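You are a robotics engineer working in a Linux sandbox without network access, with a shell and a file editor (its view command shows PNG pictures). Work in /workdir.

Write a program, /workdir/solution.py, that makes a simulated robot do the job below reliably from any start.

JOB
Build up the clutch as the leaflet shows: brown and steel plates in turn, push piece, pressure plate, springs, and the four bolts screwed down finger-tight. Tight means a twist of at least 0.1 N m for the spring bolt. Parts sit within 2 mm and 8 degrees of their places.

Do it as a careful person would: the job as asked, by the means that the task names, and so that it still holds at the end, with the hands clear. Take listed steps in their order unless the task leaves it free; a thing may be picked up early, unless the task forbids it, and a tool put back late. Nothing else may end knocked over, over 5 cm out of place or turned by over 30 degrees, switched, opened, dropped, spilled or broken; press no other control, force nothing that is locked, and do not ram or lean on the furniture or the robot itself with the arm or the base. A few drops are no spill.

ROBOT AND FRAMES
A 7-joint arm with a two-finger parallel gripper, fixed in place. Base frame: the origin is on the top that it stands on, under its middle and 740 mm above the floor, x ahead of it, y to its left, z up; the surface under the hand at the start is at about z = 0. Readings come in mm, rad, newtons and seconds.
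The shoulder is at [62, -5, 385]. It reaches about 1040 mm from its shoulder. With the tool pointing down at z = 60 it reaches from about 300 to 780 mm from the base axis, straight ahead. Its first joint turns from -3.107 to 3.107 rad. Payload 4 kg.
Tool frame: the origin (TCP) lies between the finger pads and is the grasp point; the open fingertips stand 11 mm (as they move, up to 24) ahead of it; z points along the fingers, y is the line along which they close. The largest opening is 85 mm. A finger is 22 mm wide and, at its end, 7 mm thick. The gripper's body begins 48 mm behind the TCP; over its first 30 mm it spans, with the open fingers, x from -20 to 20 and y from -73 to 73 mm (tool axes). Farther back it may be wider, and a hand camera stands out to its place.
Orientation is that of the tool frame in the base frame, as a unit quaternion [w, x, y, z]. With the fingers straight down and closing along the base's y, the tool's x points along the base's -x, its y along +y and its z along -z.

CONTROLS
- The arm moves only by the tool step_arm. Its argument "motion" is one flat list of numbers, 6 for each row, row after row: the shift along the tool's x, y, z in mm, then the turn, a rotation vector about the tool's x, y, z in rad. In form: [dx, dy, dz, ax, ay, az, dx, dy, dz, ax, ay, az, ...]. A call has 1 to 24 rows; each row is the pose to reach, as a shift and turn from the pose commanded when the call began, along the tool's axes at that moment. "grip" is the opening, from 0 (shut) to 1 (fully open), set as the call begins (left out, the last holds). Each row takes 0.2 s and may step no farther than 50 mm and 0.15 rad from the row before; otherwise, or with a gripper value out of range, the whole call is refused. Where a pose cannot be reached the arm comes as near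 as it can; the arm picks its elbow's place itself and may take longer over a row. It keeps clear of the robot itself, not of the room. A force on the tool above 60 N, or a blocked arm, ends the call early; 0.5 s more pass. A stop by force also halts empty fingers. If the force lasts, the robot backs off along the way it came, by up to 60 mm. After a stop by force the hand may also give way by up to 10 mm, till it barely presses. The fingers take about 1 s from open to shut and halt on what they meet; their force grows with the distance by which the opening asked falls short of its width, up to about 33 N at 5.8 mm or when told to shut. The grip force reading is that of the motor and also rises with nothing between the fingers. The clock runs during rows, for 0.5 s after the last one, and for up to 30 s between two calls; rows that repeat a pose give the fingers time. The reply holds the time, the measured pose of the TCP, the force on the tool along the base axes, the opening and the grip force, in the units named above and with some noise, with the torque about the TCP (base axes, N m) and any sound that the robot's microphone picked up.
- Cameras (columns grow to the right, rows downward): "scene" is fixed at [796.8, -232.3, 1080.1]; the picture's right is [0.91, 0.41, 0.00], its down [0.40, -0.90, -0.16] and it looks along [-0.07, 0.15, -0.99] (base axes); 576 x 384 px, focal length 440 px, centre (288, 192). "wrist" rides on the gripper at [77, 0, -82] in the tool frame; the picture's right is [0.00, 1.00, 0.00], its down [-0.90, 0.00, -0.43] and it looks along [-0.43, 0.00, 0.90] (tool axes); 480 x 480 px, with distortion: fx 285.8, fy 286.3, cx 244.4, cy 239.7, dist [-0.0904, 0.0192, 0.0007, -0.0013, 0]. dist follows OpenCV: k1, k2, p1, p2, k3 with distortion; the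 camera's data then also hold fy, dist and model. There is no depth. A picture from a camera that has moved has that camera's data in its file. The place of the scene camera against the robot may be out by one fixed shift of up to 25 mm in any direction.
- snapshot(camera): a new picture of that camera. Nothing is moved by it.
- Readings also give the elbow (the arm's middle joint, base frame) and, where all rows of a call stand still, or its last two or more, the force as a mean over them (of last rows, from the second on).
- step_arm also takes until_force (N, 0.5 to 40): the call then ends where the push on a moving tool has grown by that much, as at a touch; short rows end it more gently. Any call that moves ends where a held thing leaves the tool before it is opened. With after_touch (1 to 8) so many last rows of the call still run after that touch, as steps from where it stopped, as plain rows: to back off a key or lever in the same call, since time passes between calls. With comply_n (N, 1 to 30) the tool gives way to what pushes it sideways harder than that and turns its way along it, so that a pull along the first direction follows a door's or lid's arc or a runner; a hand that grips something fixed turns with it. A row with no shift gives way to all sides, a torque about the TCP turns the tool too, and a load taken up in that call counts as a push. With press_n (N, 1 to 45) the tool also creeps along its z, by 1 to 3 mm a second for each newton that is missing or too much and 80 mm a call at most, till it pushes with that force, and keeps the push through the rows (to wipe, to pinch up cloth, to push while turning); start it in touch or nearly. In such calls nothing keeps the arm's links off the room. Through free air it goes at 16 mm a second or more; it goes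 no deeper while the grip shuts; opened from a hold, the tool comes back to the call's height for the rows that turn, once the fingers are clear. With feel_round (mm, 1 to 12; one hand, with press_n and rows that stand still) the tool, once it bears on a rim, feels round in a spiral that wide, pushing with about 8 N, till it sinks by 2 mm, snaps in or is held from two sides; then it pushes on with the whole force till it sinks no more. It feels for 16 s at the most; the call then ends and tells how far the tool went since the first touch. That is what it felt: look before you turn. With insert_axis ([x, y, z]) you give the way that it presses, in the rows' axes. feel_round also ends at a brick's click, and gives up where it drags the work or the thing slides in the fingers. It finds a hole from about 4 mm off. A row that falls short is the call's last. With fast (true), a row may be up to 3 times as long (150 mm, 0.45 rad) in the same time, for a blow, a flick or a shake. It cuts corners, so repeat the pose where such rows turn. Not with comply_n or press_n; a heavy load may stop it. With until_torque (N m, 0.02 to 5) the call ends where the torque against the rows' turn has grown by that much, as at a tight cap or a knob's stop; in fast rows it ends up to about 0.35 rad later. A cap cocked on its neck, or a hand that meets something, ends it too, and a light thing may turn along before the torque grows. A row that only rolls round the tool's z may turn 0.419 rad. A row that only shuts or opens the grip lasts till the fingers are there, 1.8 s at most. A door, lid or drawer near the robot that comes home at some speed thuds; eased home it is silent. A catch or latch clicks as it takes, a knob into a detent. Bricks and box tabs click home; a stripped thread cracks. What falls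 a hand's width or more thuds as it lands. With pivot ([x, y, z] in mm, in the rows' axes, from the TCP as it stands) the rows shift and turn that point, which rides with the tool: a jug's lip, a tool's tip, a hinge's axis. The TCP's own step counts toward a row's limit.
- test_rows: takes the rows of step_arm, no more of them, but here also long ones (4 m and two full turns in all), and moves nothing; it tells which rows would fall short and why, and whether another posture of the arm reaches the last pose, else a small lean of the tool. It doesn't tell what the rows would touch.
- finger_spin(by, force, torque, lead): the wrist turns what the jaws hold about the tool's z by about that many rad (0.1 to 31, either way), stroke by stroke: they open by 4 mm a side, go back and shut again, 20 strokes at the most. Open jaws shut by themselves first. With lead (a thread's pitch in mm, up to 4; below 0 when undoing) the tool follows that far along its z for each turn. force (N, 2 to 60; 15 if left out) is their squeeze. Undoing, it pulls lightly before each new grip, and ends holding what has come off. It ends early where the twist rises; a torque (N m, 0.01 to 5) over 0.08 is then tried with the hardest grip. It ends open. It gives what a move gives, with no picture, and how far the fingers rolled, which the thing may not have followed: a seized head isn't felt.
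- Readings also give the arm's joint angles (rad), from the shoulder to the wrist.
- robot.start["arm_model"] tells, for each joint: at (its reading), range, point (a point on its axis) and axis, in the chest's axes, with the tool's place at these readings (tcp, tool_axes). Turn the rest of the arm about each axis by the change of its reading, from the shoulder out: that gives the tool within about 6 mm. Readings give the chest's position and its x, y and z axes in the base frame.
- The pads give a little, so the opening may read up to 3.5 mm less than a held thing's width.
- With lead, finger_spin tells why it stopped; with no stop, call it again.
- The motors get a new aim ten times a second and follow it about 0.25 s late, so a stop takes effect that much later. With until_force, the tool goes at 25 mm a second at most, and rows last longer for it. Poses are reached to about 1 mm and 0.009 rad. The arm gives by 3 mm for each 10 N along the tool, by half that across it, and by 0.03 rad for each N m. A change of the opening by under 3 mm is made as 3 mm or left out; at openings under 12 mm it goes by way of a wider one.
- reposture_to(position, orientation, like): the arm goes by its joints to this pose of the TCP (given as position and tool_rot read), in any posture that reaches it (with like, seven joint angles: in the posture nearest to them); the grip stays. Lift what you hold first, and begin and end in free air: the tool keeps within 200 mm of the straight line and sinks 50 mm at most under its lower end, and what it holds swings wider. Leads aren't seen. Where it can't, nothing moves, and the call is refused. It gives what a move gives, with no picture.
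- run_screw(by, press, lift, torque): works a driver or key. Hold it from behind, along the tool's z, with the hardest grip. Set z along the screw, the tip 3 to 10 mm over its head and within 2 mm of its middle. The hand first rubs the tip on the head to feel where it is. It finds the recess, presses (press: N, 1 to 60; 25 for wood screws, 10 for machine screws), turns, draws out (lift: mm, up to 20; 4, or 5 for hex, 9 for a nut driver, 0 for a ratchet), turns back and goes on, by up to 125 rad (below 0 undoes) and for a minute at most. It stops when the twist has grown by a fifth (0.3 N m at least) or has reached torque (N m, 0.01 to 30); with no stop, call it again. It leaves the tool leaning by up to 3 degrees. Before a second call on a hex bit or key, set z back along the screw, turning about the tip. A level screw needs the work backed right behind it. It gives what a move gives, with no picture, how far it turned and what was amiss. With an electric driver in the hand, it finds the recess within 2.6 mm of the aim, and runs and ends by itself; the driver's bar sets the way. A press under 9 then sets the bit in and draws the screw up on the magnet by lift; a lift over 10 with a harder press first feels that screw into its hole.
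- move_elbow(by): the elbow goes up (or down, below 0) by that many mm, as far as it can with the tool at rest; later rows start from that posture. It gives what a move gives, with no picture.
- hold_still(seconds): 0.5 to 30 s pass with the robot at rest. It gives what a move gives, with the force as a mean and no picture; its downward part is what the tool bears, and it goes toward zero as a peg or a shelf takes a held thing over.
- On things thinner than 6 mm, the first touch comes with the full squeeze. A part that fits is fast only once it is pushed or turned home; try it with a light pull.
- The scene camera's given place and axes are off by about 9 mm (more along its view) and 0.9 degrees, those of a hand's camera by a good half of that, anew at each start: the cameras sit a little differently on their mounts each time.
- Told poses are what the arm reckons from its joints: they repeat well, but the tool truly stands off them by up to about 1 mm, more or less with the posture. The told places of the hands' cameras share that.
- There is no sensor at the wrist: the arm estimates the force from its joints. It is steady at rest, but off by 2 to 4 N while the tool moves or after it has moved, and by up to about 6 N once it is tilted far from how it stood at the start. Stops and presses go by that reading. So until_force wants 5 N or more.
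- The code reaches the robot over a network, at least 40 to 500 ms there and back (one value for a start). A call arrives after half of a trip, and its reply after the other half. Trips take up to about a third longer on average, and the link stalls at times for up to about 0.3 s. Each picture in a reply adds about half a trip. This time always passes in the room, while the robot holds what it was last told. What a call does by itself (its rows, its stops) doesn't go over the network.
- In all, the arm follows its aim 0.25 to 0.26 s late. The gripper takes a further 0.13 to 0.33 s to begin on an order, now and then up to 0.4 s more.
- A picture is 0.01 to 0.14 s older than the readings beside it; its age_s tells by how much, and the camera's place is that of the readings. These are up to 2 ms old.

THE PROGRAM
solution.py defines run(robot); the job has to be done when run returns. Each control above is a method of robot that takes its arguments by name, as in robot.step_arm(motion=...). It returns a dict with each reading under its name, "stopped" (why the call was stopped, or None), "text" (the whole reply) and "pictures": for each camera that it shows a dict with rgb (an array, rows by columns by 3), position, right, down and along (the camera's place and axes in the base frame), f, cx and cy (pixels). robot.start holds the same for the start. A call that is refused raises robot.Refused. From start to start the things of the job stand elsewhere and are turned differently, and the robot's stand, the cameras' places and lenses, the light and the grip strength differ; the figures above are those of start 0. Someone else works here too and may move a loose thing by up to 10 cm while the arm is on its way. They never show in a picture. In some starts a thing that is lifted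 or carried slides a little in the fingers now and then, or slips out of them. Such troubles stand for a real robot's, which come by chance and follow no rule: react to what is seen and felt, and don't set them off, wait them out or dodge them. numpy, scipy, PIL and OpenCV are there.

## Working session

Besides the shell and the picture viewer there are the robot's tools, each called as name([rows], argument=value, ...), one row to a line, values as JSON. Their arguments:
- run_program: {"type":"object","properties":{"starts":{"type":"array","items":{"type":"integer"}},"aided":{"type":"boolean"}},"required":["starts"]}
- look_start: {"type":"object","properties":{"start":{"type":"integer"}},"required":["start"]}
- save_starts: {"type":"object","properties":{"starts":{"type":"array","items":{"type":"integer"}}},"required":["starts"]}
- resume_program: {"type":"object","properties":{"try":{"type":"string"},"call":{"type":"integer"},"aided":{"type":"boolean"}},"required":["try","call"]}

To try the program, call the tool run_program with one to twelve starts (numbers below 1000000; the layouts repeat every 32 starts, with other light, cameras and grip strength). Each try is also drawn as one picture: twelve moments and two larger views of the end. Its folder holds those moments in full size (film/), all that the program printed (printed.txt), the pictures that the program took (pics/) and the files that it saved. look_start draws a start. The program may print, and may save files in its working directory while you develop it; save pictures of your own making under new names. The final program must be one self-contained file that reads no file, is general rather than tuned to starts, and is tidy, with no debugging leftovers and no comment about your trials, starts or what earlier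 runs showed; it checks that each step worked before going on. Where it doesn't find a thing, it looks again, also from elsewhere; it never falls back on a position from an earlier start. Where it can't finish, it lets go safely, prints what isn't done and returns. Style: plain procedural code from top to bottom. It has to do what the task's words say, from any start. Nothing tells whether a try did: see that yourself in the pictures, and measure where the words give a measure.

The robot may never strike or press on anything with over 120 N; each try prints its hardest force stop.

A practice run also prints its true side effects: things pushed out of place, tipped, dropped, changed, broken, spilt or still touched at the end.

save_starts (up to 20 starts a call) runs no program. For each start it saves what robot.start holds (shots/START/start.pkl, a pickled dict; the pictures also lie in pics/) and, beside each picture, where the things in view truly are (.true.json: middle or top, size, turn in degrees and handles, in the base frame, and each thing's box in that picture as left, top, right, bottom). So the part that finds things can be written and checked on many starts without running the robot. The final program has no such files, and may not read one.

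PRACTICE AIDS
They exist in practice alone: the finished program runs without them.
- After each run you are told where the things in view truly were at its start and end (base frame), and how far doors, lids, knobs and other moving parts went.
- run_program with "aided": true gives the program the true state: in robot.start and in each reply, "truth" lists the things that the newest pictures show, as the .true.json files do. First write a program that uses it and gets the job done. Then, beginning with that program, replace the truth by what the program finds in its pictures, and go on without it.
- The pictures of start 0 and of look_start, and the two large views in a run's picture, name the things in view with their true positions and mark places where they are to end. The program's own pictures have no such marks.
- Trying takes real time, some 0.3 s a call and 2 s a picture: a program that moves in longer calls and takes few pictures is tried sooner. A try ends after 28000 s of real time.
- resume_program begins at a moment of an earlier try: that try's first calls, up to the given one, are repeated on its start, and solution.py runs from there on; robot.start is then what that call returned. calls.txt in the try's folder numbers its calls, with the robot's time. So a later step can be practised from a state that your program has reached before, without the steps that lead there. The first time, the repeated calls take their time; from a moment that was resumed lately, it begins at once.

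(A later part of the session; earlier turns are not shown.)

run_program(starts=[1032,1034,1038,1041,1044,1045,1029,1049,1055,1040], aided=true)

```text
start 1032: the program ran to its end; ended at 1983 s after 818 calls; force stops 0; side effects: none; picture: runs/023_start1032/film.png
truly, at the start (base frame, mm): friction plate middle [755.0, -65.0, 24.0], turned 135.0 degrees; steel clutch plate middle [501.0, 190.0, 23.0], turned 142.0 degrees; friction plate middle [861.0, -171.0, 24.0], turned 149.0 degrees; steel clutch plate middle [395.0, 296.0, 23.0], turned 156.0 degrees; friction plate middle [645.0, -175.0, 24.0], turned 163.0 degrees; steel clutch plate middle [284.0, 185.0, 23.0], turned 170.0 degrees; friction plate middle [751.0, -281.0, 24.0], turned 177.0 degrees; brass push piece middle [601.0, 35.0, 31.0], turned 135.0 degrees; pressure plate middle [390.0, 79.0, 34.0], turned 135.0 degrees; clutch spring middle [684.0, 12.0, 25.0], turned 135.0 degrees; clutch spring middle [648.0, 47.0, 25.0], turned -175.0 degrees; clutch spring middle [613.0, 83.0, 25.0], turned -125.0 degrees; clutch spring middle [578.0, 118.0, 25.0], turned -75.0 degrees; spring bolt middle [852.0, -19.0, 13.0], turned 0.0 degrees; spring bolt middle [699.0, 124.0, 13.0], turned -50.0 degrees; spring bolt middle [589.0, 228.0, 13.0], turned 156.0 degrees
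truly, at the end (base frame, mm): friction plate middle [523.0, -42.0, 64.0], turned 180.0 degrees; brass push piece middle [523.0, -43.0, 67.0], turned -168.0 degrees; pressure plate middle [523.0, -43.0, 77.0], turned 135.0 degrees; clutch spring middle [524.0, -17.0, 86.0], turned 133.0 degrees; clutch spring middle [548.0, -43.0, 86.0], turned 171.0 degrees; clutch spring middle [498.0, -43.0, 86.0], turned -117.0 degrees; clutch spring middle [523.0, -68.0, 86.0], turned -69.0 degrees; spring bolt middle [523.0, -17.0, 97.0], turned -89.0 degrees; spring bolt middle [498.0, -43.0, 97.0], turned -6.0 degrees; spring bolt middle [523.0, -68.0, 97.0], turned 107.0 degrees; spring bolt middle [548.0, -43.0, 97.0], turned -123.0 degrees; clutch basket middle [523.0, -43.0, 55.0], turned 135.0 degrees; clutch parts board middle [573.0, 7.0, 14.0], turned 135.0 degrees; clutch leaflet middle [322.0, -156.0, 133.0], turned 139.0 degrees
The clutch is built up and its four bolts are finger-tight.

start 1034: the program ran to its end; ended at 2714 s after 1115 calls; force stops 0; side effects: none; picture: runs/023_start1034/film.png
truly, at the start (base frame, mm): friction plate middle [470.0, -38.0, 24.0], turned 0.0 degrees; steel clutch plate middle [830.0, -38.0, 23.0], turned 7.0 degrees; friction plate middle [320.0, -38.0, 24.0], turned 14.0 degrees; steel clutch plate middle [980.0, -38.0, 23.0], turned 21.0 degrees; friction plate middle [470.0, 118.0, 24.0], turned 28.0 degrees; steel clutch plate middle [980.0, 118.0, 23.0], turned 35.0 degrees; friction plate middle [320.0, 118.0, 24.0], turned 42.0 degrees; brass push piece middle [650.0, 0.0, 31.0], turned 0.0 degrees; pressure plate middle [830.0, 118.0, 34.0], turned 0.0 degrees; clutch spring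 middle [575.0, -42.0, 25.0], turned 0.0 degrees; clutch spring middle [609.0, -52.0, 25.0], turned -176.0 degrees; clutch spring middle [675.0, -42.0, 25.0], turned 100.0 degrees; clutch spring middle [733.0, -4.0, 25.0], turned 130.0 degrees; spring bolt middle [643.0, -136.0, 13.0], turned -10.0 degrees; spring bolt middle [607.0, -129.0, 13.0], turned -179.0 degrees; spring bolt middle [543.0, -131.0, 13.0], turned 95.0 degrees
truly, at the end (base frame, mm): friction plate middle [650.0, 110.0, 48.0], turned -1.0 degrees; friction plate middle [650.0, 110.0, 53.0], turned 45.0 degrees; friction plate middle [650.0, 110.0, 58.0], turned 45.0 degrees; friction plate middle [650.0, 110.0, 64.0], turned 45.0 degrees; brass push piece middle [650.0, 110.0, 67.0], turned -18.0 degrees; pressure plate middle [649.0, 110.0, 77.0], turned 0.0 degrees; clutch spring middle [631.0, 92.0, 86.0], turned 15.0 degrees; clutch spring middle [668.0, 128.0, 86.0], turned -170.0 degrees; clutch spring middle [631.0, 128.0, 86.0], turned 68.0 degrees; clutch spring middle [667.0, 92.0, 86.0], turned 92.0 degrees; spring bolt middle [668.0, 128.0, 97.0], turned 4.0 degrees; spring bolt middle [632.0, 92.0, 97.0], turned 170.0 degrees; spring bolt middle [632.0, 128.0, 97.0], turned 70.0 degrees; spring bolt middle [668.0, 92.0, 97.0], turned -131.0 degrees; clutch basket middle [650.0, 110.0, 55.0], turned 0.0 degrees; clutch parts board middle [650.0, 40.0, 14.0], turned 0.0 degrees
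The clutch is built up and its four bolts are finger-tight.

start 1038: the program ran to its end; ended at 1549 s after 811 calls; force stops 0; side effects: none; picture: runs/023_start1038/film.png
truly, at the start (base frame, mm): friction plate middle [470.0, -38.0, 24.0], turned 0.0 degrees; steel clutch plate middle [830.0, -38.0, 23.0], turned 7.0 degrees; friction plate middle [320.0, -38.0, 24.0], turned 14.0 degrees; steel clutch plate middle [980.0, -38.0, 23.0], turned 21.0 degrees; friction plate middle [470.0, 118.0, 24.0], turned 28.0 degrees; steel clutch plate middle [980.0, 118.0, 23.0], turned 35.0 degrees; friction plate middle [320.0, 118.0, 24.0], turned 42.0 degrees; brass push piece middle [650.0, 0.0, 31.0], turned 0.0 degrees; pressure plate middle [830.0, 118.0, 34.0], turned 0.0 degrees; clutch spring middle [575.0, -42.0, 25.0], turned 0.0 degrees; clutch spring middle [625.0, -42.0, 25.0], turned 50.0 degrees; clutch spring middle [714.0, 10.0, 25.0], turned -112.0 degrees; clutch spring middle [725.0, -42.0, 25.0], turned 150.0 degrees; spring bolt middle [590.0, -95.0, 27.0], turned 0.0 degrees; spring bolt middle [545.0, -140.0, 13.0], turned -57.0 degrees; spring bolt middle [611.0, -139.0, 13.0], turned -39.0 degrees
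truly, at the end (base frame, mm): friction plate middle [650.0, 111.0, 48.0], turned 0.0 degrees; friction plate middle [650.0, 110.0, 53.0], turned 45.0 degrees; friction plate middle [650.0, 111.0, 59.0], turned 45.0 degrees; steel clutch plate middle [650.0, 110.0, 62.0], turned -30.0 degrees; friction plate middle [650.0, 110.0, 64.0], turned 45.0 degrees; brass push piece middle [557.0, 30.0, 21.0], turned 95.0 degrees; pressure plate middle [830.0, 118.0, 34.0], turned 0.0 degrees; clutch spring middle [575.0, -42.0, 25.0], turned 0.0 degrees; clutch spring middle [625.0, -42.0, 25.0], turned 50.0 degrees; clutch spring middle [714.0, 10.0, 25.0], turned -112.0 degrees; clutch spring middle [725.0, -42.0, 25.0], turned 150.0 degrees; spring bolt middle [590.0, -95.0, 27.0], turned 0.0 degrees; spring bolt middle [545.0, -140.0, 13.0], turned -57.0 degrees; spring bolt middle [611.0, -139.0, 13.0], turned -39.0 degrees; spring bolt middle [674.0, -132.0, 13.0], turned -130.0 degrees; clutch parts board middle [650.0, 40.0, 14.0], turned 0.0 degrees
Not finished: a push piece could not be brought to its seat. Still to be fitted: 1 x pressure plate, 4 x spring, 1 x push piece, 4 x bolt.

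start 1041: the program ran to its end; ended at 2249 s after 869 calls; force stops 0; side effects: none; picture: runs/023_start1041/film.png
truly, at the start (base frame, mm): friction plate middle [470.0, -38.0, 24.0], turned 0.0 degrees; steel clutch plate middle [830.0, -38.0, 23.0], turned 7.0 degrees; friction plate middle [320.0, -38.0, 24.0], turned 14.0 degrees; steel clutch plate middle [980.0, -38.0, 23.0], turned 21.0 degrees; friction plate middle [470.0, 118.0, 24.0], turned 28.0 degrees; steel clutch plate middle [980.0, 118.0, 23.0], turned 35.0 degrees; friction plate middle [320.0, 118.0, 24.0], turned 42.0 degrees; brass push piece middle [675.0, 7.0, 30.0], turned -86.0 degrees; pressure plate middle [830.0, 118.0, 34.0], turned 0.0 degrees; clutch spring middle [563.0, -65.0, 25.0], turned 32.0 degrees; clutch spring middle [625.0, -42.0, 25.0], turned 50.0 degrees; clutch spring middle [687.0, -39.0, 25.0], turned -74.0 degrees; clutch spring middle [725.0, -42.0, 25.0], turned 150.0 degrees; spring bolt middle [734.0, -136.0, 13.0], turned -156.0 degrees; spring bolt middle [619.0, -124.0, 13.0], turned 91.0 degrees; spring bolt middle [670.0, -95.0, 27.0], turned 0.0 degrees
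truly, at the end (base frame, mm): friction plate middle [650.0, 110.0, 48.0], turned 0.0 degrees; friction plate middle [650.0, 110.0, 58.0], turned 44.0 degrees; friction plate middle [650.0, 110.0, 64.0], turned 44.0 degrees; brass push piece middle [650.0, 110.0, 67.0], turned -51.0 degrees; pressure plate middle [650.0, 110.0, 77.0], turned -1.0 degrees; clutch spring middle [633.0, 128.0, 86.0], turned 47.0 degrees; clutch spring middle [668.0, 128.0, 86.0], turned 65.0 degrees; clutch spring middle [667.0, 92.0, 86.0], turned -50.0 degrees; clutch spring middle [632.0, 91.0, 86.0], turned 155.0 degrees; spring bolt middle [632.0, 92.0, 97.0], turned 116.0 degrees; spring bolt middle [668.0, 128.0, 97.0], turned 91.0 degrees; spring bolt middle [668.0, 92.0, 97.0], turned 177.0 degrees; spring bolt middle [632.0, 128.0, 97.0], turned -127.0 degrees; clutch basket middle [650.0, 110.0, 55.0], turned 0.0 degrees; clutch parts board middle [650.0, 40.0, 14.0], turned 0.0 degrees; clutch leaflet middle [731.0, 372.0, 133.0], turned 10.0 degrees
The clutch is built up and its four bolts are finger-tight.

start 1044: the program ran to its end; ended at 1331 s after 616 calls; force stops 0; side effects: none; picture: runs/023_start1044/film.png
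truly, at the start (base frame, mm): friction plate middle [470.0, -38.0, 24.0], turned 0.0 degrees; steel clutch plate middle [830.0, -38.0, 23.0], turned 7.0 degrees; friction plate middle [320.0, -38.0, 24.0], turned 14.0 degrees; steel clutch plate middle [980.0, -38.0, 23.0], turned 21.0 degrees; friction plate middle [470.0, 118.0, 24.0], turned 28.0 degrees; steel clutch plate middle [980.0, 118.0, 23.0], turned 35.0 degrees; friction plate middle [320.0, 118.0, 24.0], turned 42.0 degrees; brass push piece middle [667.0, 1.0, 30.0], turned -132.0 degrees; pressure plate middle [830.0, 118.0, 34.0], turned 0.0 degrees; clutch spring middle [575.0, -42.0, 25.0], turned 0.0 degrees; clutch spring middle [625.0, -42.0, 25.0], turned 50.0 degrees; clutch spring middle [675.0, -42.0, 25.0], turned 100.0 degrees; clutch spring middle [751.0, 147.0, 25.0], turned 1.0 degrees; spring bolt middle [539.0, -138.0, 13.0], turned -146.0 degrees; spring bolt middle [643.0, -139.0, 13.0], turned 48.0 degrees; spring bolt middle [670.0, -95.0, 27.0], turned 0.0 degrees
truly, at the end (base frame, mm): steel clutch plate middle [650.0, 110.0, 56.0], turned -59.0 degrees; friction plate middle [650.0, 110.0, 59.0], turned 45.0 degrees; steel clutch plate middle [649.0, 110.0, 62.0], turned -30.0 degrees; friction plate middle [650.0, 110.0, 64.0], turned 45.0 degrees; brass push piece middle [662.0, 110.0, 73.0], turned -92.0 degrees; pressure plate middle [830.0, 118.0, 34.0], turned 0.0 degrees; clutch spring middle [575.0, -42.0, 25.0], turned 0.0 degrees; clutch spring middle [625.0, -42.0, 25.0], turned 50.0 degrees; clutch spring middle [675.0, -42.0, 25.0], turned 100.0 degrees; clutch spring middle [751.0, 147.0, 25.0], turned 1.0 degrees; spring bolt middle [539.0, -138.0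, 13.0], turned -146.0 degrees; spring bolt middle [643.0, -139.0, 13.0], turned 48.0 degrees; spring bolt middle [670.0, -95.0, 27.0], turned 0.0 degrees; spring bolt middle [760.0, -104.0, 23.0], turned -103.0 degrees; clutch basket middle [650.0, 110.0, 55.0], turned 0.0 degrees; clutch parts board middle [650.0, 40.0, 14.0], turned 0.0 degrees
Not finished: no loose push piece was found. Still to be fitted: 1 x pressure plate, 4 x spring, 1 x push piece, 4 x bolt.

start 1045: the simulator could not run this start; take another

start 1029: the program ran to its end; ended at 2047 s after 859 calls; force stops 0; side effects: none; picture: runs/023_start1029/film.png
truly, at the start (base frame, mm): friction plate middle [685.0, -135.0, 24.0], turned 135.0 degrees; steel clutch plate middle [430.0, 119.0, 23.0], turned 142.0 degrees; friction plate middle [791.0, -242.0, 24.0], turned 149.0 degrees; steel clutch plate middle [324.0, 225.0, 23.0], turned 156.0 degrees; friction plate middle [574.0, -246.0, 24.0], turned 163.0 degrees; steel clutch plate middle [214.0, 115.0, 23.0], turned 170.0 degrees; friction plate middle [680.0, -352.0, 24.0], turned 177.0 degrees; brass push piece middle [530.0, -35.0, 31.0], turned 135.0 degrees; pressure plate middle [320.0, 9.0, 34.0], turned 135.0 degrees; clutch spring middle [613.0, -58.0, 25.0], turned 135.0 degrees; clutch spring middle [564.0, 7.0, 25.0], turned 9.0 degrees; clutch spring middle [530.0, 39.0, 25.0], turned 43.0 degrees; clutch spring middle [357.0, -67.0, 25.0], turned -51.0 degrees; spring bolt middle [646.0, 33.0, 13.0], turned 100.0 degrees; spring bolt middle [592.0, 96.0, 13.0], turned 89.0 degrees; spring bolt middle [537.0, 154.0, 13.0], turned -134.0 degrees
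truly, at the end (base frame, mm): friction plate middle [452.0, -113.0, 64.0], turned 180.0 degrees; brass push piece middle [452.0, -114.0, 67.0], turned 59.0 degrees; pressure plate middle [452.0, -113.0, 77.0], turned 135.0 degrees; clutch spring middle [478.0, -114.0, 86.0], turned 123.0 degrees; clutch spring middle [452.0, -139.0, 86.0], turned 0.0 degrees; clutch spring middle [427.0, -114.0, 86.0], turned 34.0 degrees; clutch spring middle [453.0, -88.0, 86.0], turned -97.0 degrees; spring bolt middle [427.0, -113.0, 97.0], turned 120.0 degrees; spring bolt middle [478.0, -113.0, 97.0], turned 75.0 degrees; spring bolt middle [452.0, -88.0, 97.0], turned -174.0 degrees; spring bolt middle [452.0, -139.0, 97.0], turned -80.0 degrees; clutch basket middle [452.0, -113.0, 55.0], turned 135.0 degrees; clutch parts board middle [502.0, -63.0, 14.0], turned 135.0 degrees; clutch leaflet middle [228.0, -282.0, 133.0], turned 119.0 degrees
The clutch is built up and its four bolts are finger-tight.

start 1049: the program ran to its end; ended at 2995 s after 1377 calls; force stops 0; side effects: none; picture: runs/023_start1049/film.png
truly, at the start (base frame, mm): friction plate middle [470.0, -38.0, 24.0], turned 0.0 degrees; steel clutch plate middle [830.0, -38.0, 23.0], turned 7.0 degrees; friction plate middle [320.0, -38.0, 24.0], turned 14.0 degrees; steel clutch plate middle [980.0, -38.0, 23.0], turned 21.0 degrees; friction plate middle [470.0, 118.0, 24.0], turned 28.0 degrees; steel clutch plate middle [980.0, 118.0, 23.0], turned 35.0 degrees; friction plate middle [320.0, 118.0, 24.0], turned 42.0 degrees; brass push piece middle [600.0, -3.0, 30.0], turned 141.0 degrees; pressure plate middle [830.0, 118.0, 34.0], turned 0.0 degrees; clutch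 spring middle [555.0, -31.0, 25.0], turned 86.0 degrees; clutch spring middle [732.0, 4.0, 25.0], turned -91.0 degrees; clutch spring middle [675.0, -42.0, 25.0], turned 100.0 degrees; clutch spring middle [725.0, -42.0, 25.0], turned 150.0 degrees; spring bolt middle [459.0, -132.0, 13.0], turned 26.0 degrees; spring bolt middle [631.0, -114.0, 26.0], turned -107.0 degrees; spring bolt middle [554.0, -133.0, 13.0], turned -144.0 degrees
truly, at the end (base frame, mm): friction plate middle [650.0, 110.0, 48.0], turned 0.0 degrees; friction plate middle [650.0, 110.0, 53.0], turned 90.0 degrees; friction plate middle [650.0, 109.0, 59.0], turned -90.0 degrees; friction plate middle [650.0, 110.0, 64.0], turned 45.0 degrees; pressure plate middle [650.0, 110.0, 78.0], turned -1.0 degrees; clutch spring middle [632.0, 128.0, 86.0], turned 101.0 degrees; clutch spring middle [631.0, 91.0, 86.0], turned -87.0 degrees; clutch spring middle [643.0, 21.0, 21.0], turned -90.0 degrees; clutch spring middle [668.0, 128.0, 86.0], turned 157.0 degrees; spring bolt middle [459.0, -132.0, 13.0], turned 26.0 degrees; spring bolt middle [631.0, -115.0, 26.0], turned -108.0 degrees; spring bolt middle [554.0, -133.0, 13.0], turned -144.0 degrees; spring bolt middle [748.0, -134.0, 13.0], turned -50.0 degrees; clutch parts board middle [650.0, 40.0, 14.0], turned 0.0 degrees; clutch basket middle [650.0, 110.0, 55.0], turned 0.0 degrees; clutch leaflet middle [733.0, 367.0, 133.0], turned -9.0 degrees
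Not finished: a spring could not be brought to its seat. Still to be fitted: 1 x spring, 4 x bolt.

start 1055: the program ran to its end; ended at 1263 s after 760 calls; force stops 0; side effects: none; picture: runs/023_start1055/film.png
truly, at the start (base frame, mm): friction plate middle [755.0, -65.0, 24.0], turned 135.0 degrees; steel clutch plate middle [501.0, 190.0, 23.0], turned 142.0 degrees; friction plate middle [861.0, -171.0, 24.0], turned 149.0 degrees; steel clutch plate middle [394.0, 296.0, 23.0], turned 156.0 degrees; friction plate middle [645.0, -175.0, 24.0], turned 163.0 degrees; steel clutch plate middle [284.0, 185.0, 23.0], turned 170.0 degrees; friction plate middle [751.0, -281.0, 24.0], turned 177.0 degrees; brass push piece middle [575.0, 63.0, 30.0], turned -83.0 degrees; pressure plate middle [390.0, 79.0, 34.0], turned 135.0 degrees; clutch spring middle [686.0, -4.0, 25.0], turned -14.0 degrees; clutch spring middle [648.0, 48.0, 25.0], turned -175.0 degrees; clutch spring middle [613.0, 83.0, 25.0], turned -125.0 degrees; clutch spring middle [578.0, 118.0, 25.0], turned -75.0 degrees; spring bolt middle [677.0, 152.0, 13.0], turned 137.0 degrees; spring bolt middle [725.0, 101.0, 13.0], turned 68.0 degrees; spring bolt middle [607.0, 222.0, 13.0], turned 6.0 degrees
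truly, at the end (base frame, mm): friction plate middle [524.0, -42.0, 48.0], turned 135.0 degrees; friction plate middle [523.0, -42.0, 53.0], turned -135.0 degrees; friction plate middle [523.0, -43.0, 59.0], turned 180.0 degrees; friction plate middle [523.0, -43.0, 64.0], turned -180.0 degrees; brass push piece middle [539.0, 76.0, 21.0], turned -34.0 degrees; pressure plate middle [390.0, 79.0, 34.0], turned 135.0 degrees; clutch spring middle [686.0, -4.0, 25.0], turned -14.0 degrees; clutch spring middle [648.0, 48.0, 25.0], turned -175.0 degrees; clutch spring middle [613.0, 83.0, 25.0], turned -125.0 degrees; clutch spring middle [578.0, 118.0, 25.0], turned -75.0 degrees; spring bolt middle [677.0, 152.0, 13.0], turned 137.0 degrees; spring bolt middle [725.0, 101.0, 13.0], turned 68.0 degrees; spring bolt middle [607.0, 222.0, 13.0], turned 6.0 degrees; spring bolt middle [626.0, 145.0, 27.0], turned 135.0 degrees; clutch parts board middle [573.0, 7.0, 14.0], turned 135.0 degrees; clutch basket middle [523.0, -42.0, 55.0], turned 135.0 degrees
Not finished: a push piece could not be brought to its seat. Still to be fitted: 1 x pressure plate, 4 x spring, 1 x push piece, 4 x bolt.

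start 1040: the program ran to its end; ended at 2120 s after 875 calls; force stops 0; side effects: none; picture: runs/023_start1040/film.png
truly, at the start (base frame, mm): friction plate middle [755.0, -65.0, 24.0], turned 135.0 degrees; steel clutch plate middle [501.0, 190.0, 23.0], turned 142.0 degrees; friction plate middle [861.0, -171.0, 24.0], turned 149.0 degrees; steel clutch plate middle [394.0, 296.0, 23.0], turned 156.0 degrees; friction plate middle [645.0, -175.0, 24.0], turned 163.0 degrees; steel clutch plate middle [284.0, 185.0, 23.0], turned 170.0 degrees; friction plate middle [751.0, -281.0, 24.0], turned 177.0 degrees; brass push piece middle [637.0, -13.0, 30.0], turned 113.0 degrees; pressure plate middle [390.0, 79.0, 34.0], turned 135.0 degrees; clutch spring middle [684.0, 12.0, 25.0], turned 135.0 degrees; clutch spring middle [648.0, 48.0, 25.0], turned -175.0 degrees; clutch spring middle [580.0, 131.0, 25.0], turned -50.0 degrees; clutch spring middle [538.0, 87.0, 25.0], turned 72.0 degrees; spring bolt middle [760.0, 14.0, 25.0], turned -138.0 degrees; spring bolt middle [593.0, 236.0, 13.0], turned 8.0 degrees; spring bolt middle [672.0, 161.0, 13.0], turned -68.0 degrees
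truly, at the end (base frame, mm): friction plate middle [523.0, -43.0, 64.0], turned 180.0 degrees; brass push piece middle [523.0, -42.0, 67.0], turned 41.0 degrees; pressure plate middle [523.0, -42.0, 77.0], turned 136.0 degrees; clutch spring middle [498.0, -42.0, 86.0], turned 173.0 degrees; clutch spring middle [524.0, -67.0, 86.0], turned -67.0 degrees; clutch spring middle [524.0, -16.0, 86.0], turned 67.0 degrees; spring bolt middle [523.0, -17.0, 97.0], turned -180.0 degrees; spring bolt middle [523.0, -67.0, 97.0], turned -5.0 degrees; spring bolt middle [498.0, -42.0, 97.0], turned -41.0 degrees; spring bolt middle [549.0, -42.0, 97.0], turned 106.0 degrees; clutch basket middle [523.0, -42.0, 55.0], turned 135.0 degrees; clutch parts board middle [573.0, 7.0, 14.0], turned 135.0 degrees; clutch leaflet middle [310.0, -207.0, 133.0], turned 148.0 degrees
The clutch is built up and its four bolts are finger-tight.
```

```bash
cd /workdir; ls; python3 dev/stat.py 023; wc -l src/*.py; df -h . | tail -1
```

```text
__pycache__
bak
dev
pics
runs
shots
solution.py
src
start0
v
023_start1029:  F0 T20 F10 T20 F0 T42 F10!DROP SV F0 u0!F!DROP SV u0 P20 s0!F!DROP SV s0x3 s10!F!DROP SV s10(nogrip) s11(nogrip) s10 b2 b3 r12* b53!loose b2
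023_start1032:  F0 T20 F20 T20 F0 T20 F0 u0!F!DROP SV u0 P10!F!DROP SV P10 s0!F!DROP SV s0x2!F!DROP SV s0!F!DROP SV s0 b0 b10!F!DROP SV b0!miss!feel!miss!feel b0 b18!miss
023_start1034:  F0 T10 F20:L0?!F!DROP SV F12:L8 T41 F10 T42 F10!DROP SV F10:L5? u0!F!DROP SV u0 P10!F!DROP SV P1:L6 s0!F!DROP SV s0x2!F!DROP SV s0 NONE!drag ?ex SV NONE!drag ?ex SV s26!F!DROP SV NONE!drag s25 s0 b0!loosex2 b0 r0* r12!loose
023_start1038:  F0:L3 T10 F30!F!DROP SV F10 T41!F!DROP SV T20:L7 F10 T42 F10:L1? u0!F!DROP SV ?ex SV K0*(nogrip) K0* R0*x11 ***FAIL
023_start1040:  F0 T20 F20 T20 F0 T20 F0 u0!F!DROP SV u0 P10 s0 s1 s0x2!F!DROP SV s0 b3 r12* r0 r24*!F!DROP SV b1 NONE!drag r24*!F!DROP SV r12* r0
023_start1041:  F0 T9 F30 T41 F0!F!DROP SV F0 T49 F30!F!DROP SV F10 u0 P10 s0x4 b4!F!DROP SV b0!loosex2 b3!F!DROP ?ex r24*x2 r0* r12
023_start1044:  F0 T10 F30 T42 F0:L0? T42 F30 u0!F!DROP SV ?ex SV ?ex SV NONE!dragx2 ?ex SV NONE!drag?x7 ?ex SV NONE!dragx2? NONE!drag K40*(nogrip) ?ex SV ?ex SV ?ex SV ?ex ***FAIL
023_start1049:  F10!DROP SV F10 T10 F20 T41 F10!F!DROP SV F38:L32 T42 F10 u0!F!DROP SV u0 P10!F!DROP SV P10 s0!F!DROP SV s0!DROP SV s0x2!F!DROP SV NONE!drag ?ex SV ?ex s0 ?ex s0 ?ex NONE!drag ?ex SV NONE!drag ?ex SV NONE!drag ?ex SV NONE!drag ?ex SV NONE!drag ?ex SV NONE!drag ?ex SV NONE!drag ?ex SV NONE!drag ?ex SV NONE!drag ?ex SV NONE!drag ?ex SV NONE!drag ?ex SV NONE!dragx2 ?ex SV NONE!drag ?ex SV ***FAIL
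023_start1055:  F0!F!DROP SV F14:L14 T19 F20 T20 F0 T20 F0 u0!F!DROP SV K0* R0*x12 ***FAIL
  386 src/1_base.py
  271 src/2_vision.py
  310 src/3_parts.py
  167 src/4_look.py
  234 src/5_plan.py
  308 src/6_work.py
 1676 total
/dev/vda        252G  7.3G   74G   9% /
```

```bash
cd /workdir; cat src/1_base.py
```

```text
"""Builds up the clutch: seven plates, push piece, pressure plate, four springs, four bolts.

The scene camera finds the basket roughly. The wrist camera is then calibrated on the basket's
posts and finds everything else. Lengths are in mm, angles in rad, poses are 4 x 4 matrices in
the base frame. The board frame lies on the table under the basket's middle, with x towards the
steel plates and y towards the leaflet.
"""
from functools import cache, partial
from itertools import pairwise, product
from types import SimpleNamespace

import cv2
import numpy as np
from scipy.ndimage import gaussian_filter1d, map_coordinates, minimum_filter1d
from scipy.optimize import least_squares
from scipy.spatial.transform import Rotation

DEG = np.pi / 180
UP = np.array([0.0, 0.0, 1.0])

# The parts board and the basket, in the board frame.
BOARD_FRONT, BOARD_TOP, RAIL_TOP = -230.0, 12.0, 22.0
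STACK_FOOT, HUB_FLOOR, HUB_TOP, RIM_TOP, POST_TOP = 46.0, 65.5, 68.0, 72.0, 97.0
POSTS = np.array([[18, 18, 0], [-18, -18, 0], [-18, 18, 0], [18, -18, 0]], float)
FIXTURES = (  # x from, x to, y from, y to, top
    [(-407, 407, BOARD_FRONT, 86, BOARD_TOP), (-12, 12, -122, -98, 29), (-86, 86, -220, -190, 28)]
    + [(x, x + 295, row + side - 4, row + side + 4, RAIL_TOP)
       for x in (-402, 107) for row in (8, -148) for side in (-22, 22)])
WORK_AREA, CELL = (-500, 500, -290, 180), 2.0

# Each kind of part as a stack of cylinders along its own z: radius, from, to.
SHAPES = {
    "friction plate": [(53.5, -1.5, 1.5)],
    "steel plate": [(53.5, -1, 1)],
    "pressure plate": [(54, 0, 7.5), (12.6, 7.5, 24.5)],
    "push piece": [(3.5, -16, 0), (9, 0, 1.5), (5.9, 1.5, 18.3)],
    "spring": [(10, -12.5, 12.5)],
    "bolt": [(3, -14.5, 0), (10.3, 0, 1.7), (7.4, 1.7, 10.4)],
}
HEX_CORNER = SHAPES["bolt"][2][0]
# Rounded edges show a little inside these shapes.
LOOKS = {**SHAPES, "spring": [(9.4, -10.7, 10.7)], "pressure plate": [(54, 7.3, 7.5), (12.6, 7.5, 24.5)]}
RINGS = ("friction plate", "steel plate")
PLATES = RINGS + ("pressure plate",)
COUNTS = {"pressure plate": 1, "friction plate": 4, "steel plate": 3, "spring": 4, "push piece": 1, "bolt": 4}
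# Where the pads hold the top end of a solid part: level on its axis, width, wanted length of contact.
HOLDS = {"pressure plate": (18.5, 25.5, 6), "push piece": (14.5, 11.7, 3.5), "spring": (7, 19.5, 4.5), "bolt": (7, 13, 4)}
# Where else they can hold a toppled one, by its rim or its stem: level, width, cost.
SIDE_HOLDS = {"push piece": [(0.8, 18, 3), (-10, 7, 4)], "bolt": [(0.8, 20.6, 3), (-9, 6, 4)]}
# Pinches across a ring's band, at a tab or a tooth: turn from the ring's x, radius, width.
RING_HOLDS = {"friction plate": (0, 51.2, 21), "steel plate": (15 * DEG, 45.5, 15.5)}
# Ways to close in on a part, the roomiest first: extra opening, gap to its neighbours, cost.
APPROACHES = ((8, 5, 0), (8, 3, 0.4), (7, 1, 1.2), (4.5, 1, 2), (4.5, 0, 3))
# From how high a part may be let go to slide down to its seat.
HIGHEST_RELEASE = {"friction plate": 86, "steel plate": 91, "pressure plate": 87, "push piece": 75, "spring": 95}
PERIODS = {"friction plate": 45 * DEG, "steel plate": 30 * DEG, "pressure plate": 90 * DEG, "bolt": 60 * DEG}
RESTING_LEANS = {"push piece": (0, 102, 180), "spring": (0, 90), "bolt": (0, 63, 115, 180)}  # degrees

PITCH, THREAD = 1.25, 7.0  # the bolts' thread, and how much of it is screwed in
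TIGHT = 0.16  # the twist in N m at which turning ends

# The wrist camera's nominal place in the tool frame.
EYE = np.array([77.0, 0.0, -82.0])

S = SimpleNamespace()  # what is known about the robot and the scene


# ---------------------------------------------------------------- poses

def pose_of(position=(0, 0, 0), turn=(0, 0, 0)):
    """The pose with this position and this rotation vector."""
    pose = np.eye(4)
    pose[:3, :3] = cv2.Rodrigues(np.array(turn, float))[0]
    pose[:3, 3] = position
    return pose


def turn_of(pose):
    return Rotation.from_matrix(pose[:3, :3]).as_rotvec()


def placed(pose, points):
    return np.asarray(points, float) @ pose[:3, :3].T + pose[:3, 3]


def local(pose, points):
    return (np.asarray(points, float) - pose[:3, 3]) @ pose[:3, :3]


def moved_to(pose, position):
    pose = pose.copy()
    pose[:3, 3] = position
    return pose


def raised(pose, height):
    return moved_to(pose, pose[:3, 3] + height * UP)


def spin(angle):
    return pose_of(turn=angle * UP)


def between(start, goal, share):
    step = np.linalg.inv(start) @ goal
    return start @ pose_of(share * step[:3, 3], share * turn_of(step))


def distance(a, b):
    return float(np.linalg.norm(a[:3, 3] - b[:3, 3]))


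def lean_of(pose):
    """The angle between the pose's z and the vertical."""
    return float(np.arccos(np.clip(pose[2, 2], -1, 1)))


def heading_of(pose):
    return float(np.arctan2(pose[1, 0], pose[0, 0]))


def wrapped(angle, period=2 * np.pi):
    return (angle + period / 2) % period - period / 2


def outward(angles):
    angles = np.asarray(angles, float)
    return np.stack([np.cos(angles), np.sin(angles), 0 * angles], -1)


def hand_down(heading, tilt=0.0):
    """Fingers down, the camera towards the heading; a tilt swings the fingertips that way too."""
    return spin(heading) @ pose_of(turn=(np.pi, 0, 0)) @ pose_of(turn=(0, tilt, 0))


# ---------------------------------------------------------------- the arm's and the hand's shape

def measure_arm(start):
    model = start["arm_model"]
    points = np.array(model["point"] + [model["tcp"]], float)
    S.links = np.linalg.norm(np.diff(points[1::2], axis=0), axis=1)
    S.shoulder = np.array([*points[0, :2], points[1, 2]]) + start["chest position"]
    S.limits = np.array(model["range"], float)


def arm_at(joints):
    """The tool's pose, and the places of elbow and wrist, at these joint angles."""
    pose, places = pose_of(S.shoulder) @ spin(joints[0]), []
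    for bend, roll, link in zip(joints[1::2], joints[2::2], S.links):
        pose = pose @ pose_of(turn=(0, bend, 0)) @ pose_of((0, 0, link), -roll * UP)
        places.append(pose[:3, 3])
    return pose @ spin(np.pi), places[0], places[1]


def joints_for(tool):
    """Joint angles with the elbow up that reach this pose with room to spare, or None."""
    upper, fore, hand = S.links
    wrist = tool[:3, 3] - hand * tool[:3, 2] - S.shoulder
    cosine = (wrist @ wrist - upper ** 2 - fore ** 2) / (2 * upper * fore)
    if not np.cos(S.limits[3, 1] - 0.08) < cosine < np.cos(0.42):
        return None
    swing, elbow = np.arctan2(wrist[1], wrist[0]), np.arccos(cosine)
    shoulder = (np.arctan2(np.hypot(*wrist[:2]), wrist[2])
                - np.arctan2(fore * np.sin(elbow), upper + fore * cosine))
    rest = (spin(swing) @ pose_of(turn=(0, shoulder + elbow, 0))).T @ tool @ spin(np.pi)
    first, last = np.arctan2(rest[1, 2], rest[0, 2]), np.arctan2(rest[2, 1], -rest[2, 0])
    bend = np.arccos(np.clip(rest[2, 2], -1, 1))
    if abs(first) > 2.2:
        first, bend, last = wrapped(first + np.pi), -bend, wrapped(last + np.pi)
    joints = np.array([swing, shoulder, 0, elbow, -first, bend, -last])
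    return joints if abs(bend) < S.limits[5, 1] - 0.15 and abs(last) < 2.8 else None


def awkwardness(joints):
    """Grows towards a straight wrist, a stretched elbow and the ends of the wrist's rolls."""
    return (12 * max(0, 0.4 - abs(joints[5])) + 3 * max(0, 0.7 - joints[3])
            + 0.3 * abs(joints[4]) + 0.2 * abs(joints[6]) + 2 * max(0, abs(joints[6]) - 2))


def tip_reach(width):
    """How far the fingertips stand ahead of the TCP at this opening."""
    return 24.4 - 13.3 * ((width - 8) / 77) ** 2


def hand_boxes(width):
    """The hand at this opening as boxes in the tool frame: (x range, y range, z range)."""
    half, tip = width / 2, tip_reach(width)
    boxes = []
    for side in (1, -1):
        for x, y, z in ((11, (half, half + 7), (tip - 38, tip)),
                        (8, (half + 7, half + 13.5), (tip - 40, tip - 6)),
                        (20, (half, half + 31), (tip - 58, tip - 36))):
            boxes.append(((-x, x), sorted(side * v for v in y), z))
    return boxes + [((-20, 20), (-73, 73), (-100, -38 - width / 8)),
                    ((-52, 40), (-45, 45), (-165, -82)),
                    ((40, 100), (-18, 18), (-135, -78)),
                    ((35, 86), (-48, 48), (-165, -138)),
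                    ((-48, 48), (-48, 48), (-360, -165))]


@cache
def hand_points(width):
    """Points on the hand's surface in the tool frame, and the room each of them needs."""
    points, room = [], []
    for number, box in enumerate(hand_boxes(width)):
        finger = number in (0, 1, 3, 4)
        gap = 3.7 if finger else 10 if number < 7 else 24
        axes = [np.linspace(low, high, int((high - low) / gap) + 2) for low, high in box]
        grid = np.stack(np.meshgrid(*axes, indexing="ij"), -1).reshape(-1, 3)
        grid = grid[np.isclose(grid[:, :, None], np.array(box, float)).any(axis=(1, 2))]
        points.append(grid)
        room.append(np.full(len(grid), 0.0 if finger else 6.0))
    return np.vstack(points), np.concatenate(room)


# ---------------------------------------------------------------- what stands in the way

@cache
def surface_points(kind):
    """Points that cover a part, in its own frame."""
    if kind in RINGS:
        radii = np.arange(41, 62, 2.0) if kind == "friction plate" else np.arange(37.5, 54, 2.0)
        return np.vstack([radius * outward(np.arange(0, 2 * np.pi, 0.025)) + z * UP
                          for radius in radii for z in SHAPES[kind][0][1:]])
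    rounds = []
    for radius, low, high in SHAPES[kind]:
        levels = [(radius, z) for z in np.arange(low, high, 1.5)]
        levels += [(r, z) for r in np.arange(radius, 0, -1.5) for z in (low, high)]
        rounds += [r * outward(np.arange(0, 2 * np.pi, 1.2 / r)) + z * UP for r, z in levels]
    return np.vstack(rounds)


def cells_of(points):
    """Rows and columns of the relief under these points."""
    spots = np.rint(local(S.board, points)[..., :2] + 600).astype(int).clip(0, 1199)
    return spots[..., 1], spots[..., 0]


def bare_relief():
    """The heights of table, board, basket, leaflet and robot stand, on a 1 mm grid."""
    y, x = np.mgrid[-600:600, -600:600].astype(np.float32)
    relief = np.clip(1.45 * (y - S.leaflet_foot), 0, 280).astype(np.float32)
    for x0, x1, y0, y1, top in FIXTURES:
        relief[(x >= x0) & (x <= x1) & (y >= y0) & (y <= y1)] = top
    basket = ((76, 40), (62, RIM_TOP), (56, STACK_FOOT), (39.5, HUB_TOP), (33, HUB_FLOOR))
    discs = ([(S.basket[:3, 3], *disc) for disc in basket] + [(post, 6, POST_TOP) for post in placed(S.basket, POSTS)]
             + [(S.shoulder, 170, 130), (S.shoulder, 70, 450)])
    for middle, radius, top in discs:
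        middle_x, middle_y, _ = local(S.board, middle).tolist()
        relief[np.hypot(x - middle_x, y - middle_y) <= radius] = top
    return relief + float(S.board[2, 3])


def widened(relief, margin):
    shape = cv2.MORPH_ELLIPSE if margin < 6 else cv2.MORPH_RECT
    return cv2.dilate(relief, cv2.getStructuringElement(shape, (2 * margin + 1,) * 2))


def relief_without(spared=None):
    """The heights of everything known, but for one loose part."""
    exact, rough = np.zeros_like(S.bare), np.zeros_like(S.bare)
    for part in S.parts + S.fitted:
        if part is not spared:
            points = placed(part.pose, surface_points(part.kind))
            np.maximum.at(exact if part.measured else rough, cells_of(points), points[:, 2])
    return np.maximum(S.bare, np.maximum(widened(exact, 1), widened(rough, 3)))


def clearance(tool, hand, relief):
    """How far the hand could sink from this pose before it meets the relief."""
    points = placed(tool, hand[0])
    return float((points[:, 2] - hand[1] - relief[cells_of(points)]).min())


def arm_clearance(joints, hand, relief):
    tool, elbow, wrist = arm_at(joints)
    forearm = np.linspace(elbow, wrist, 8)
    return min(clearance(tool, hand, relief), float((forearm[:, 2] - 60 - relief[cells_of(forearm)]).min()))


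# ---------------------------------------------------------------- moving

def note(reply, settled=True):
    """Takes in a reply's readings, and keeps track of the pose that the arm was last told."""
    w, x, y, z = reply["tool_rot"]
    S.tool = pose_of(reply["position"], Rotation.from_quat([x, y, z, w]).as_rotvec())
    S.joints, S.width = np.array(reply["joint angles"]), reply["width"]
    S.holding = reply["finger_force"] > 10 and "left the tool" not in (reply["stopped"] or "")
    if reply["stopped"] or S.aim is None or distance(S.aim, S.tool) > 3:
        S.aim = S.tool
    elif settled:
        S.aim = between(S.aim, S.tool, 0.3)
    return reply


def steps_between(start, goal, step):
    way = np.linalg.inv(start) @ goal
    count = int(max(np.linalg.norm(way[:3, 3]) / step, np.linalg.norm(turn_of(way)) / 0.12)) + 1
    return [between(start, goal, (k + 1) / count) for k in range(count)]


def rows_to(poses):
    """Poses as the arm's rows: shifts and turns from the pose that it was last told."""
    steps = [np.linalg.inv(S.aim) @ pose for pose in poses]
    return [float(x) for step in steps for x in (*step[:3, 3], *turn_of(step))]


def move(goal, step=40.0, via=(), **options):
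    """Moves the tool along straight lines. Returns why it ended early, or None."""
    poses = [pose for leg in pairwise([S.aim, *via, goal]) for pose in steps_between(*leg, step)]
    for _ in range(4 + len(poses) // 24):
        reply = S.robot.step_arm(motion=rows_to(poses[:24]), **options)
        S.aim, poses = poses[:24][-1], poses[24:]
        note(reply, settled="until_force" not in options)
        if reply["stopped"] or (not poses and distance(S.tool, goal) < 3):
            return reply["stopped"]
        poses = steps_between(S.aim, (poses or [goal])[0], step) + poses[1:]
    return "out of reach"


def feel_to(goal, step=2.0, force=7.0):
    """Moves gently until the goal or a touch. Returns how far from the goal it ended."""
    for _ in range(2):
        if not move(goal, step, until_force=force):
            return 0.0
    return distance(S.tool, goal)


def settle_at(goal):
    """Repeats a pose until the readings agree closely with it."""
    for _ in range(4):
        if move(goal) or distance(S.tool, goal) < 0.45:
            return


def set_grip(opening):
    rows = 2 + int(abs(opening - S.width) / 17)
    reply = S.robot.step_arm(motion=[0.0] * 6 * rows, grip=float(np.clip(opening / 85, 0, 1)))
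    return note(reply, settled=False)


def reposture(goal, joints):
    x, y, z, w = Rotation.from_matrix(goal[:3, :3]).as_quat().tolist()
    try:
        reply = S.robot.reposture_to(position=goal[:3, 3].tolist(), orientation=[w, x, y, z],
                                     like=joints.tolist())
    except S.robot.Refused:
        return False
    S.aim = goal
    return not note(reply)["stopped"]


def travel(goal, opening=None):
    """Takes the empty hand to a pose, as high over everything as needed. Tells if it got there."""
    opening = S.width if opening is None else opening
    relief, hand = widened(relief_without(), 15), hand_points(max(opening, S.width))
    if opening > S.width + 3:
        move(raised(S.aim, max(0, 15 - clearance(S.aim, hand, relief))))
        set_grip(opening)
    for rise, drop in sorted(product((0, 50, 110, 200), repeat=2), key=sum):
        first = S.joints if rise == 0 else joints_for(raised(S.aim, rise))
        last = joints_for(raised(goal, drop))
        if first is None or last is None:
            continue
        if min(arm_clearance(joints, hand, relief) for joints in np.linspace(first, last, 25)) < 25:
            continue
        if rise:
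            move(raised(S.aim, rise))
        if reposture(raised(goal, drop), last):
            if opening < S.width - 3:
                set_grip(opening)
            return not (drop and move(goal, 25))
        break
    set_grip(opening)
    return not move(goal, via=route(S.aim, goal, hand, relief, 25))


def route(start, goal, body, relief, margin):
    """Poses between two poses that rise once and sink once, and keep a body over the relief."""
    poses = [start, *steps_between(start, goal, 20)]
    least = np.array([pose[2, 3] + margin - clearance(pose, body, relief) for pose in poses])
    least[[0, -1]] = np.maximum(least[[0, -1]], (start[2, 3], goal[2, 3]))
    heights = np.minimum(np.maximum.accumulate(least), np.maximum.accumulate(least[::-1])[::-1])
    return [moved_to(pose, (*pose[:2, 3], height)) for pose, height in zip(poses, heights)]
```

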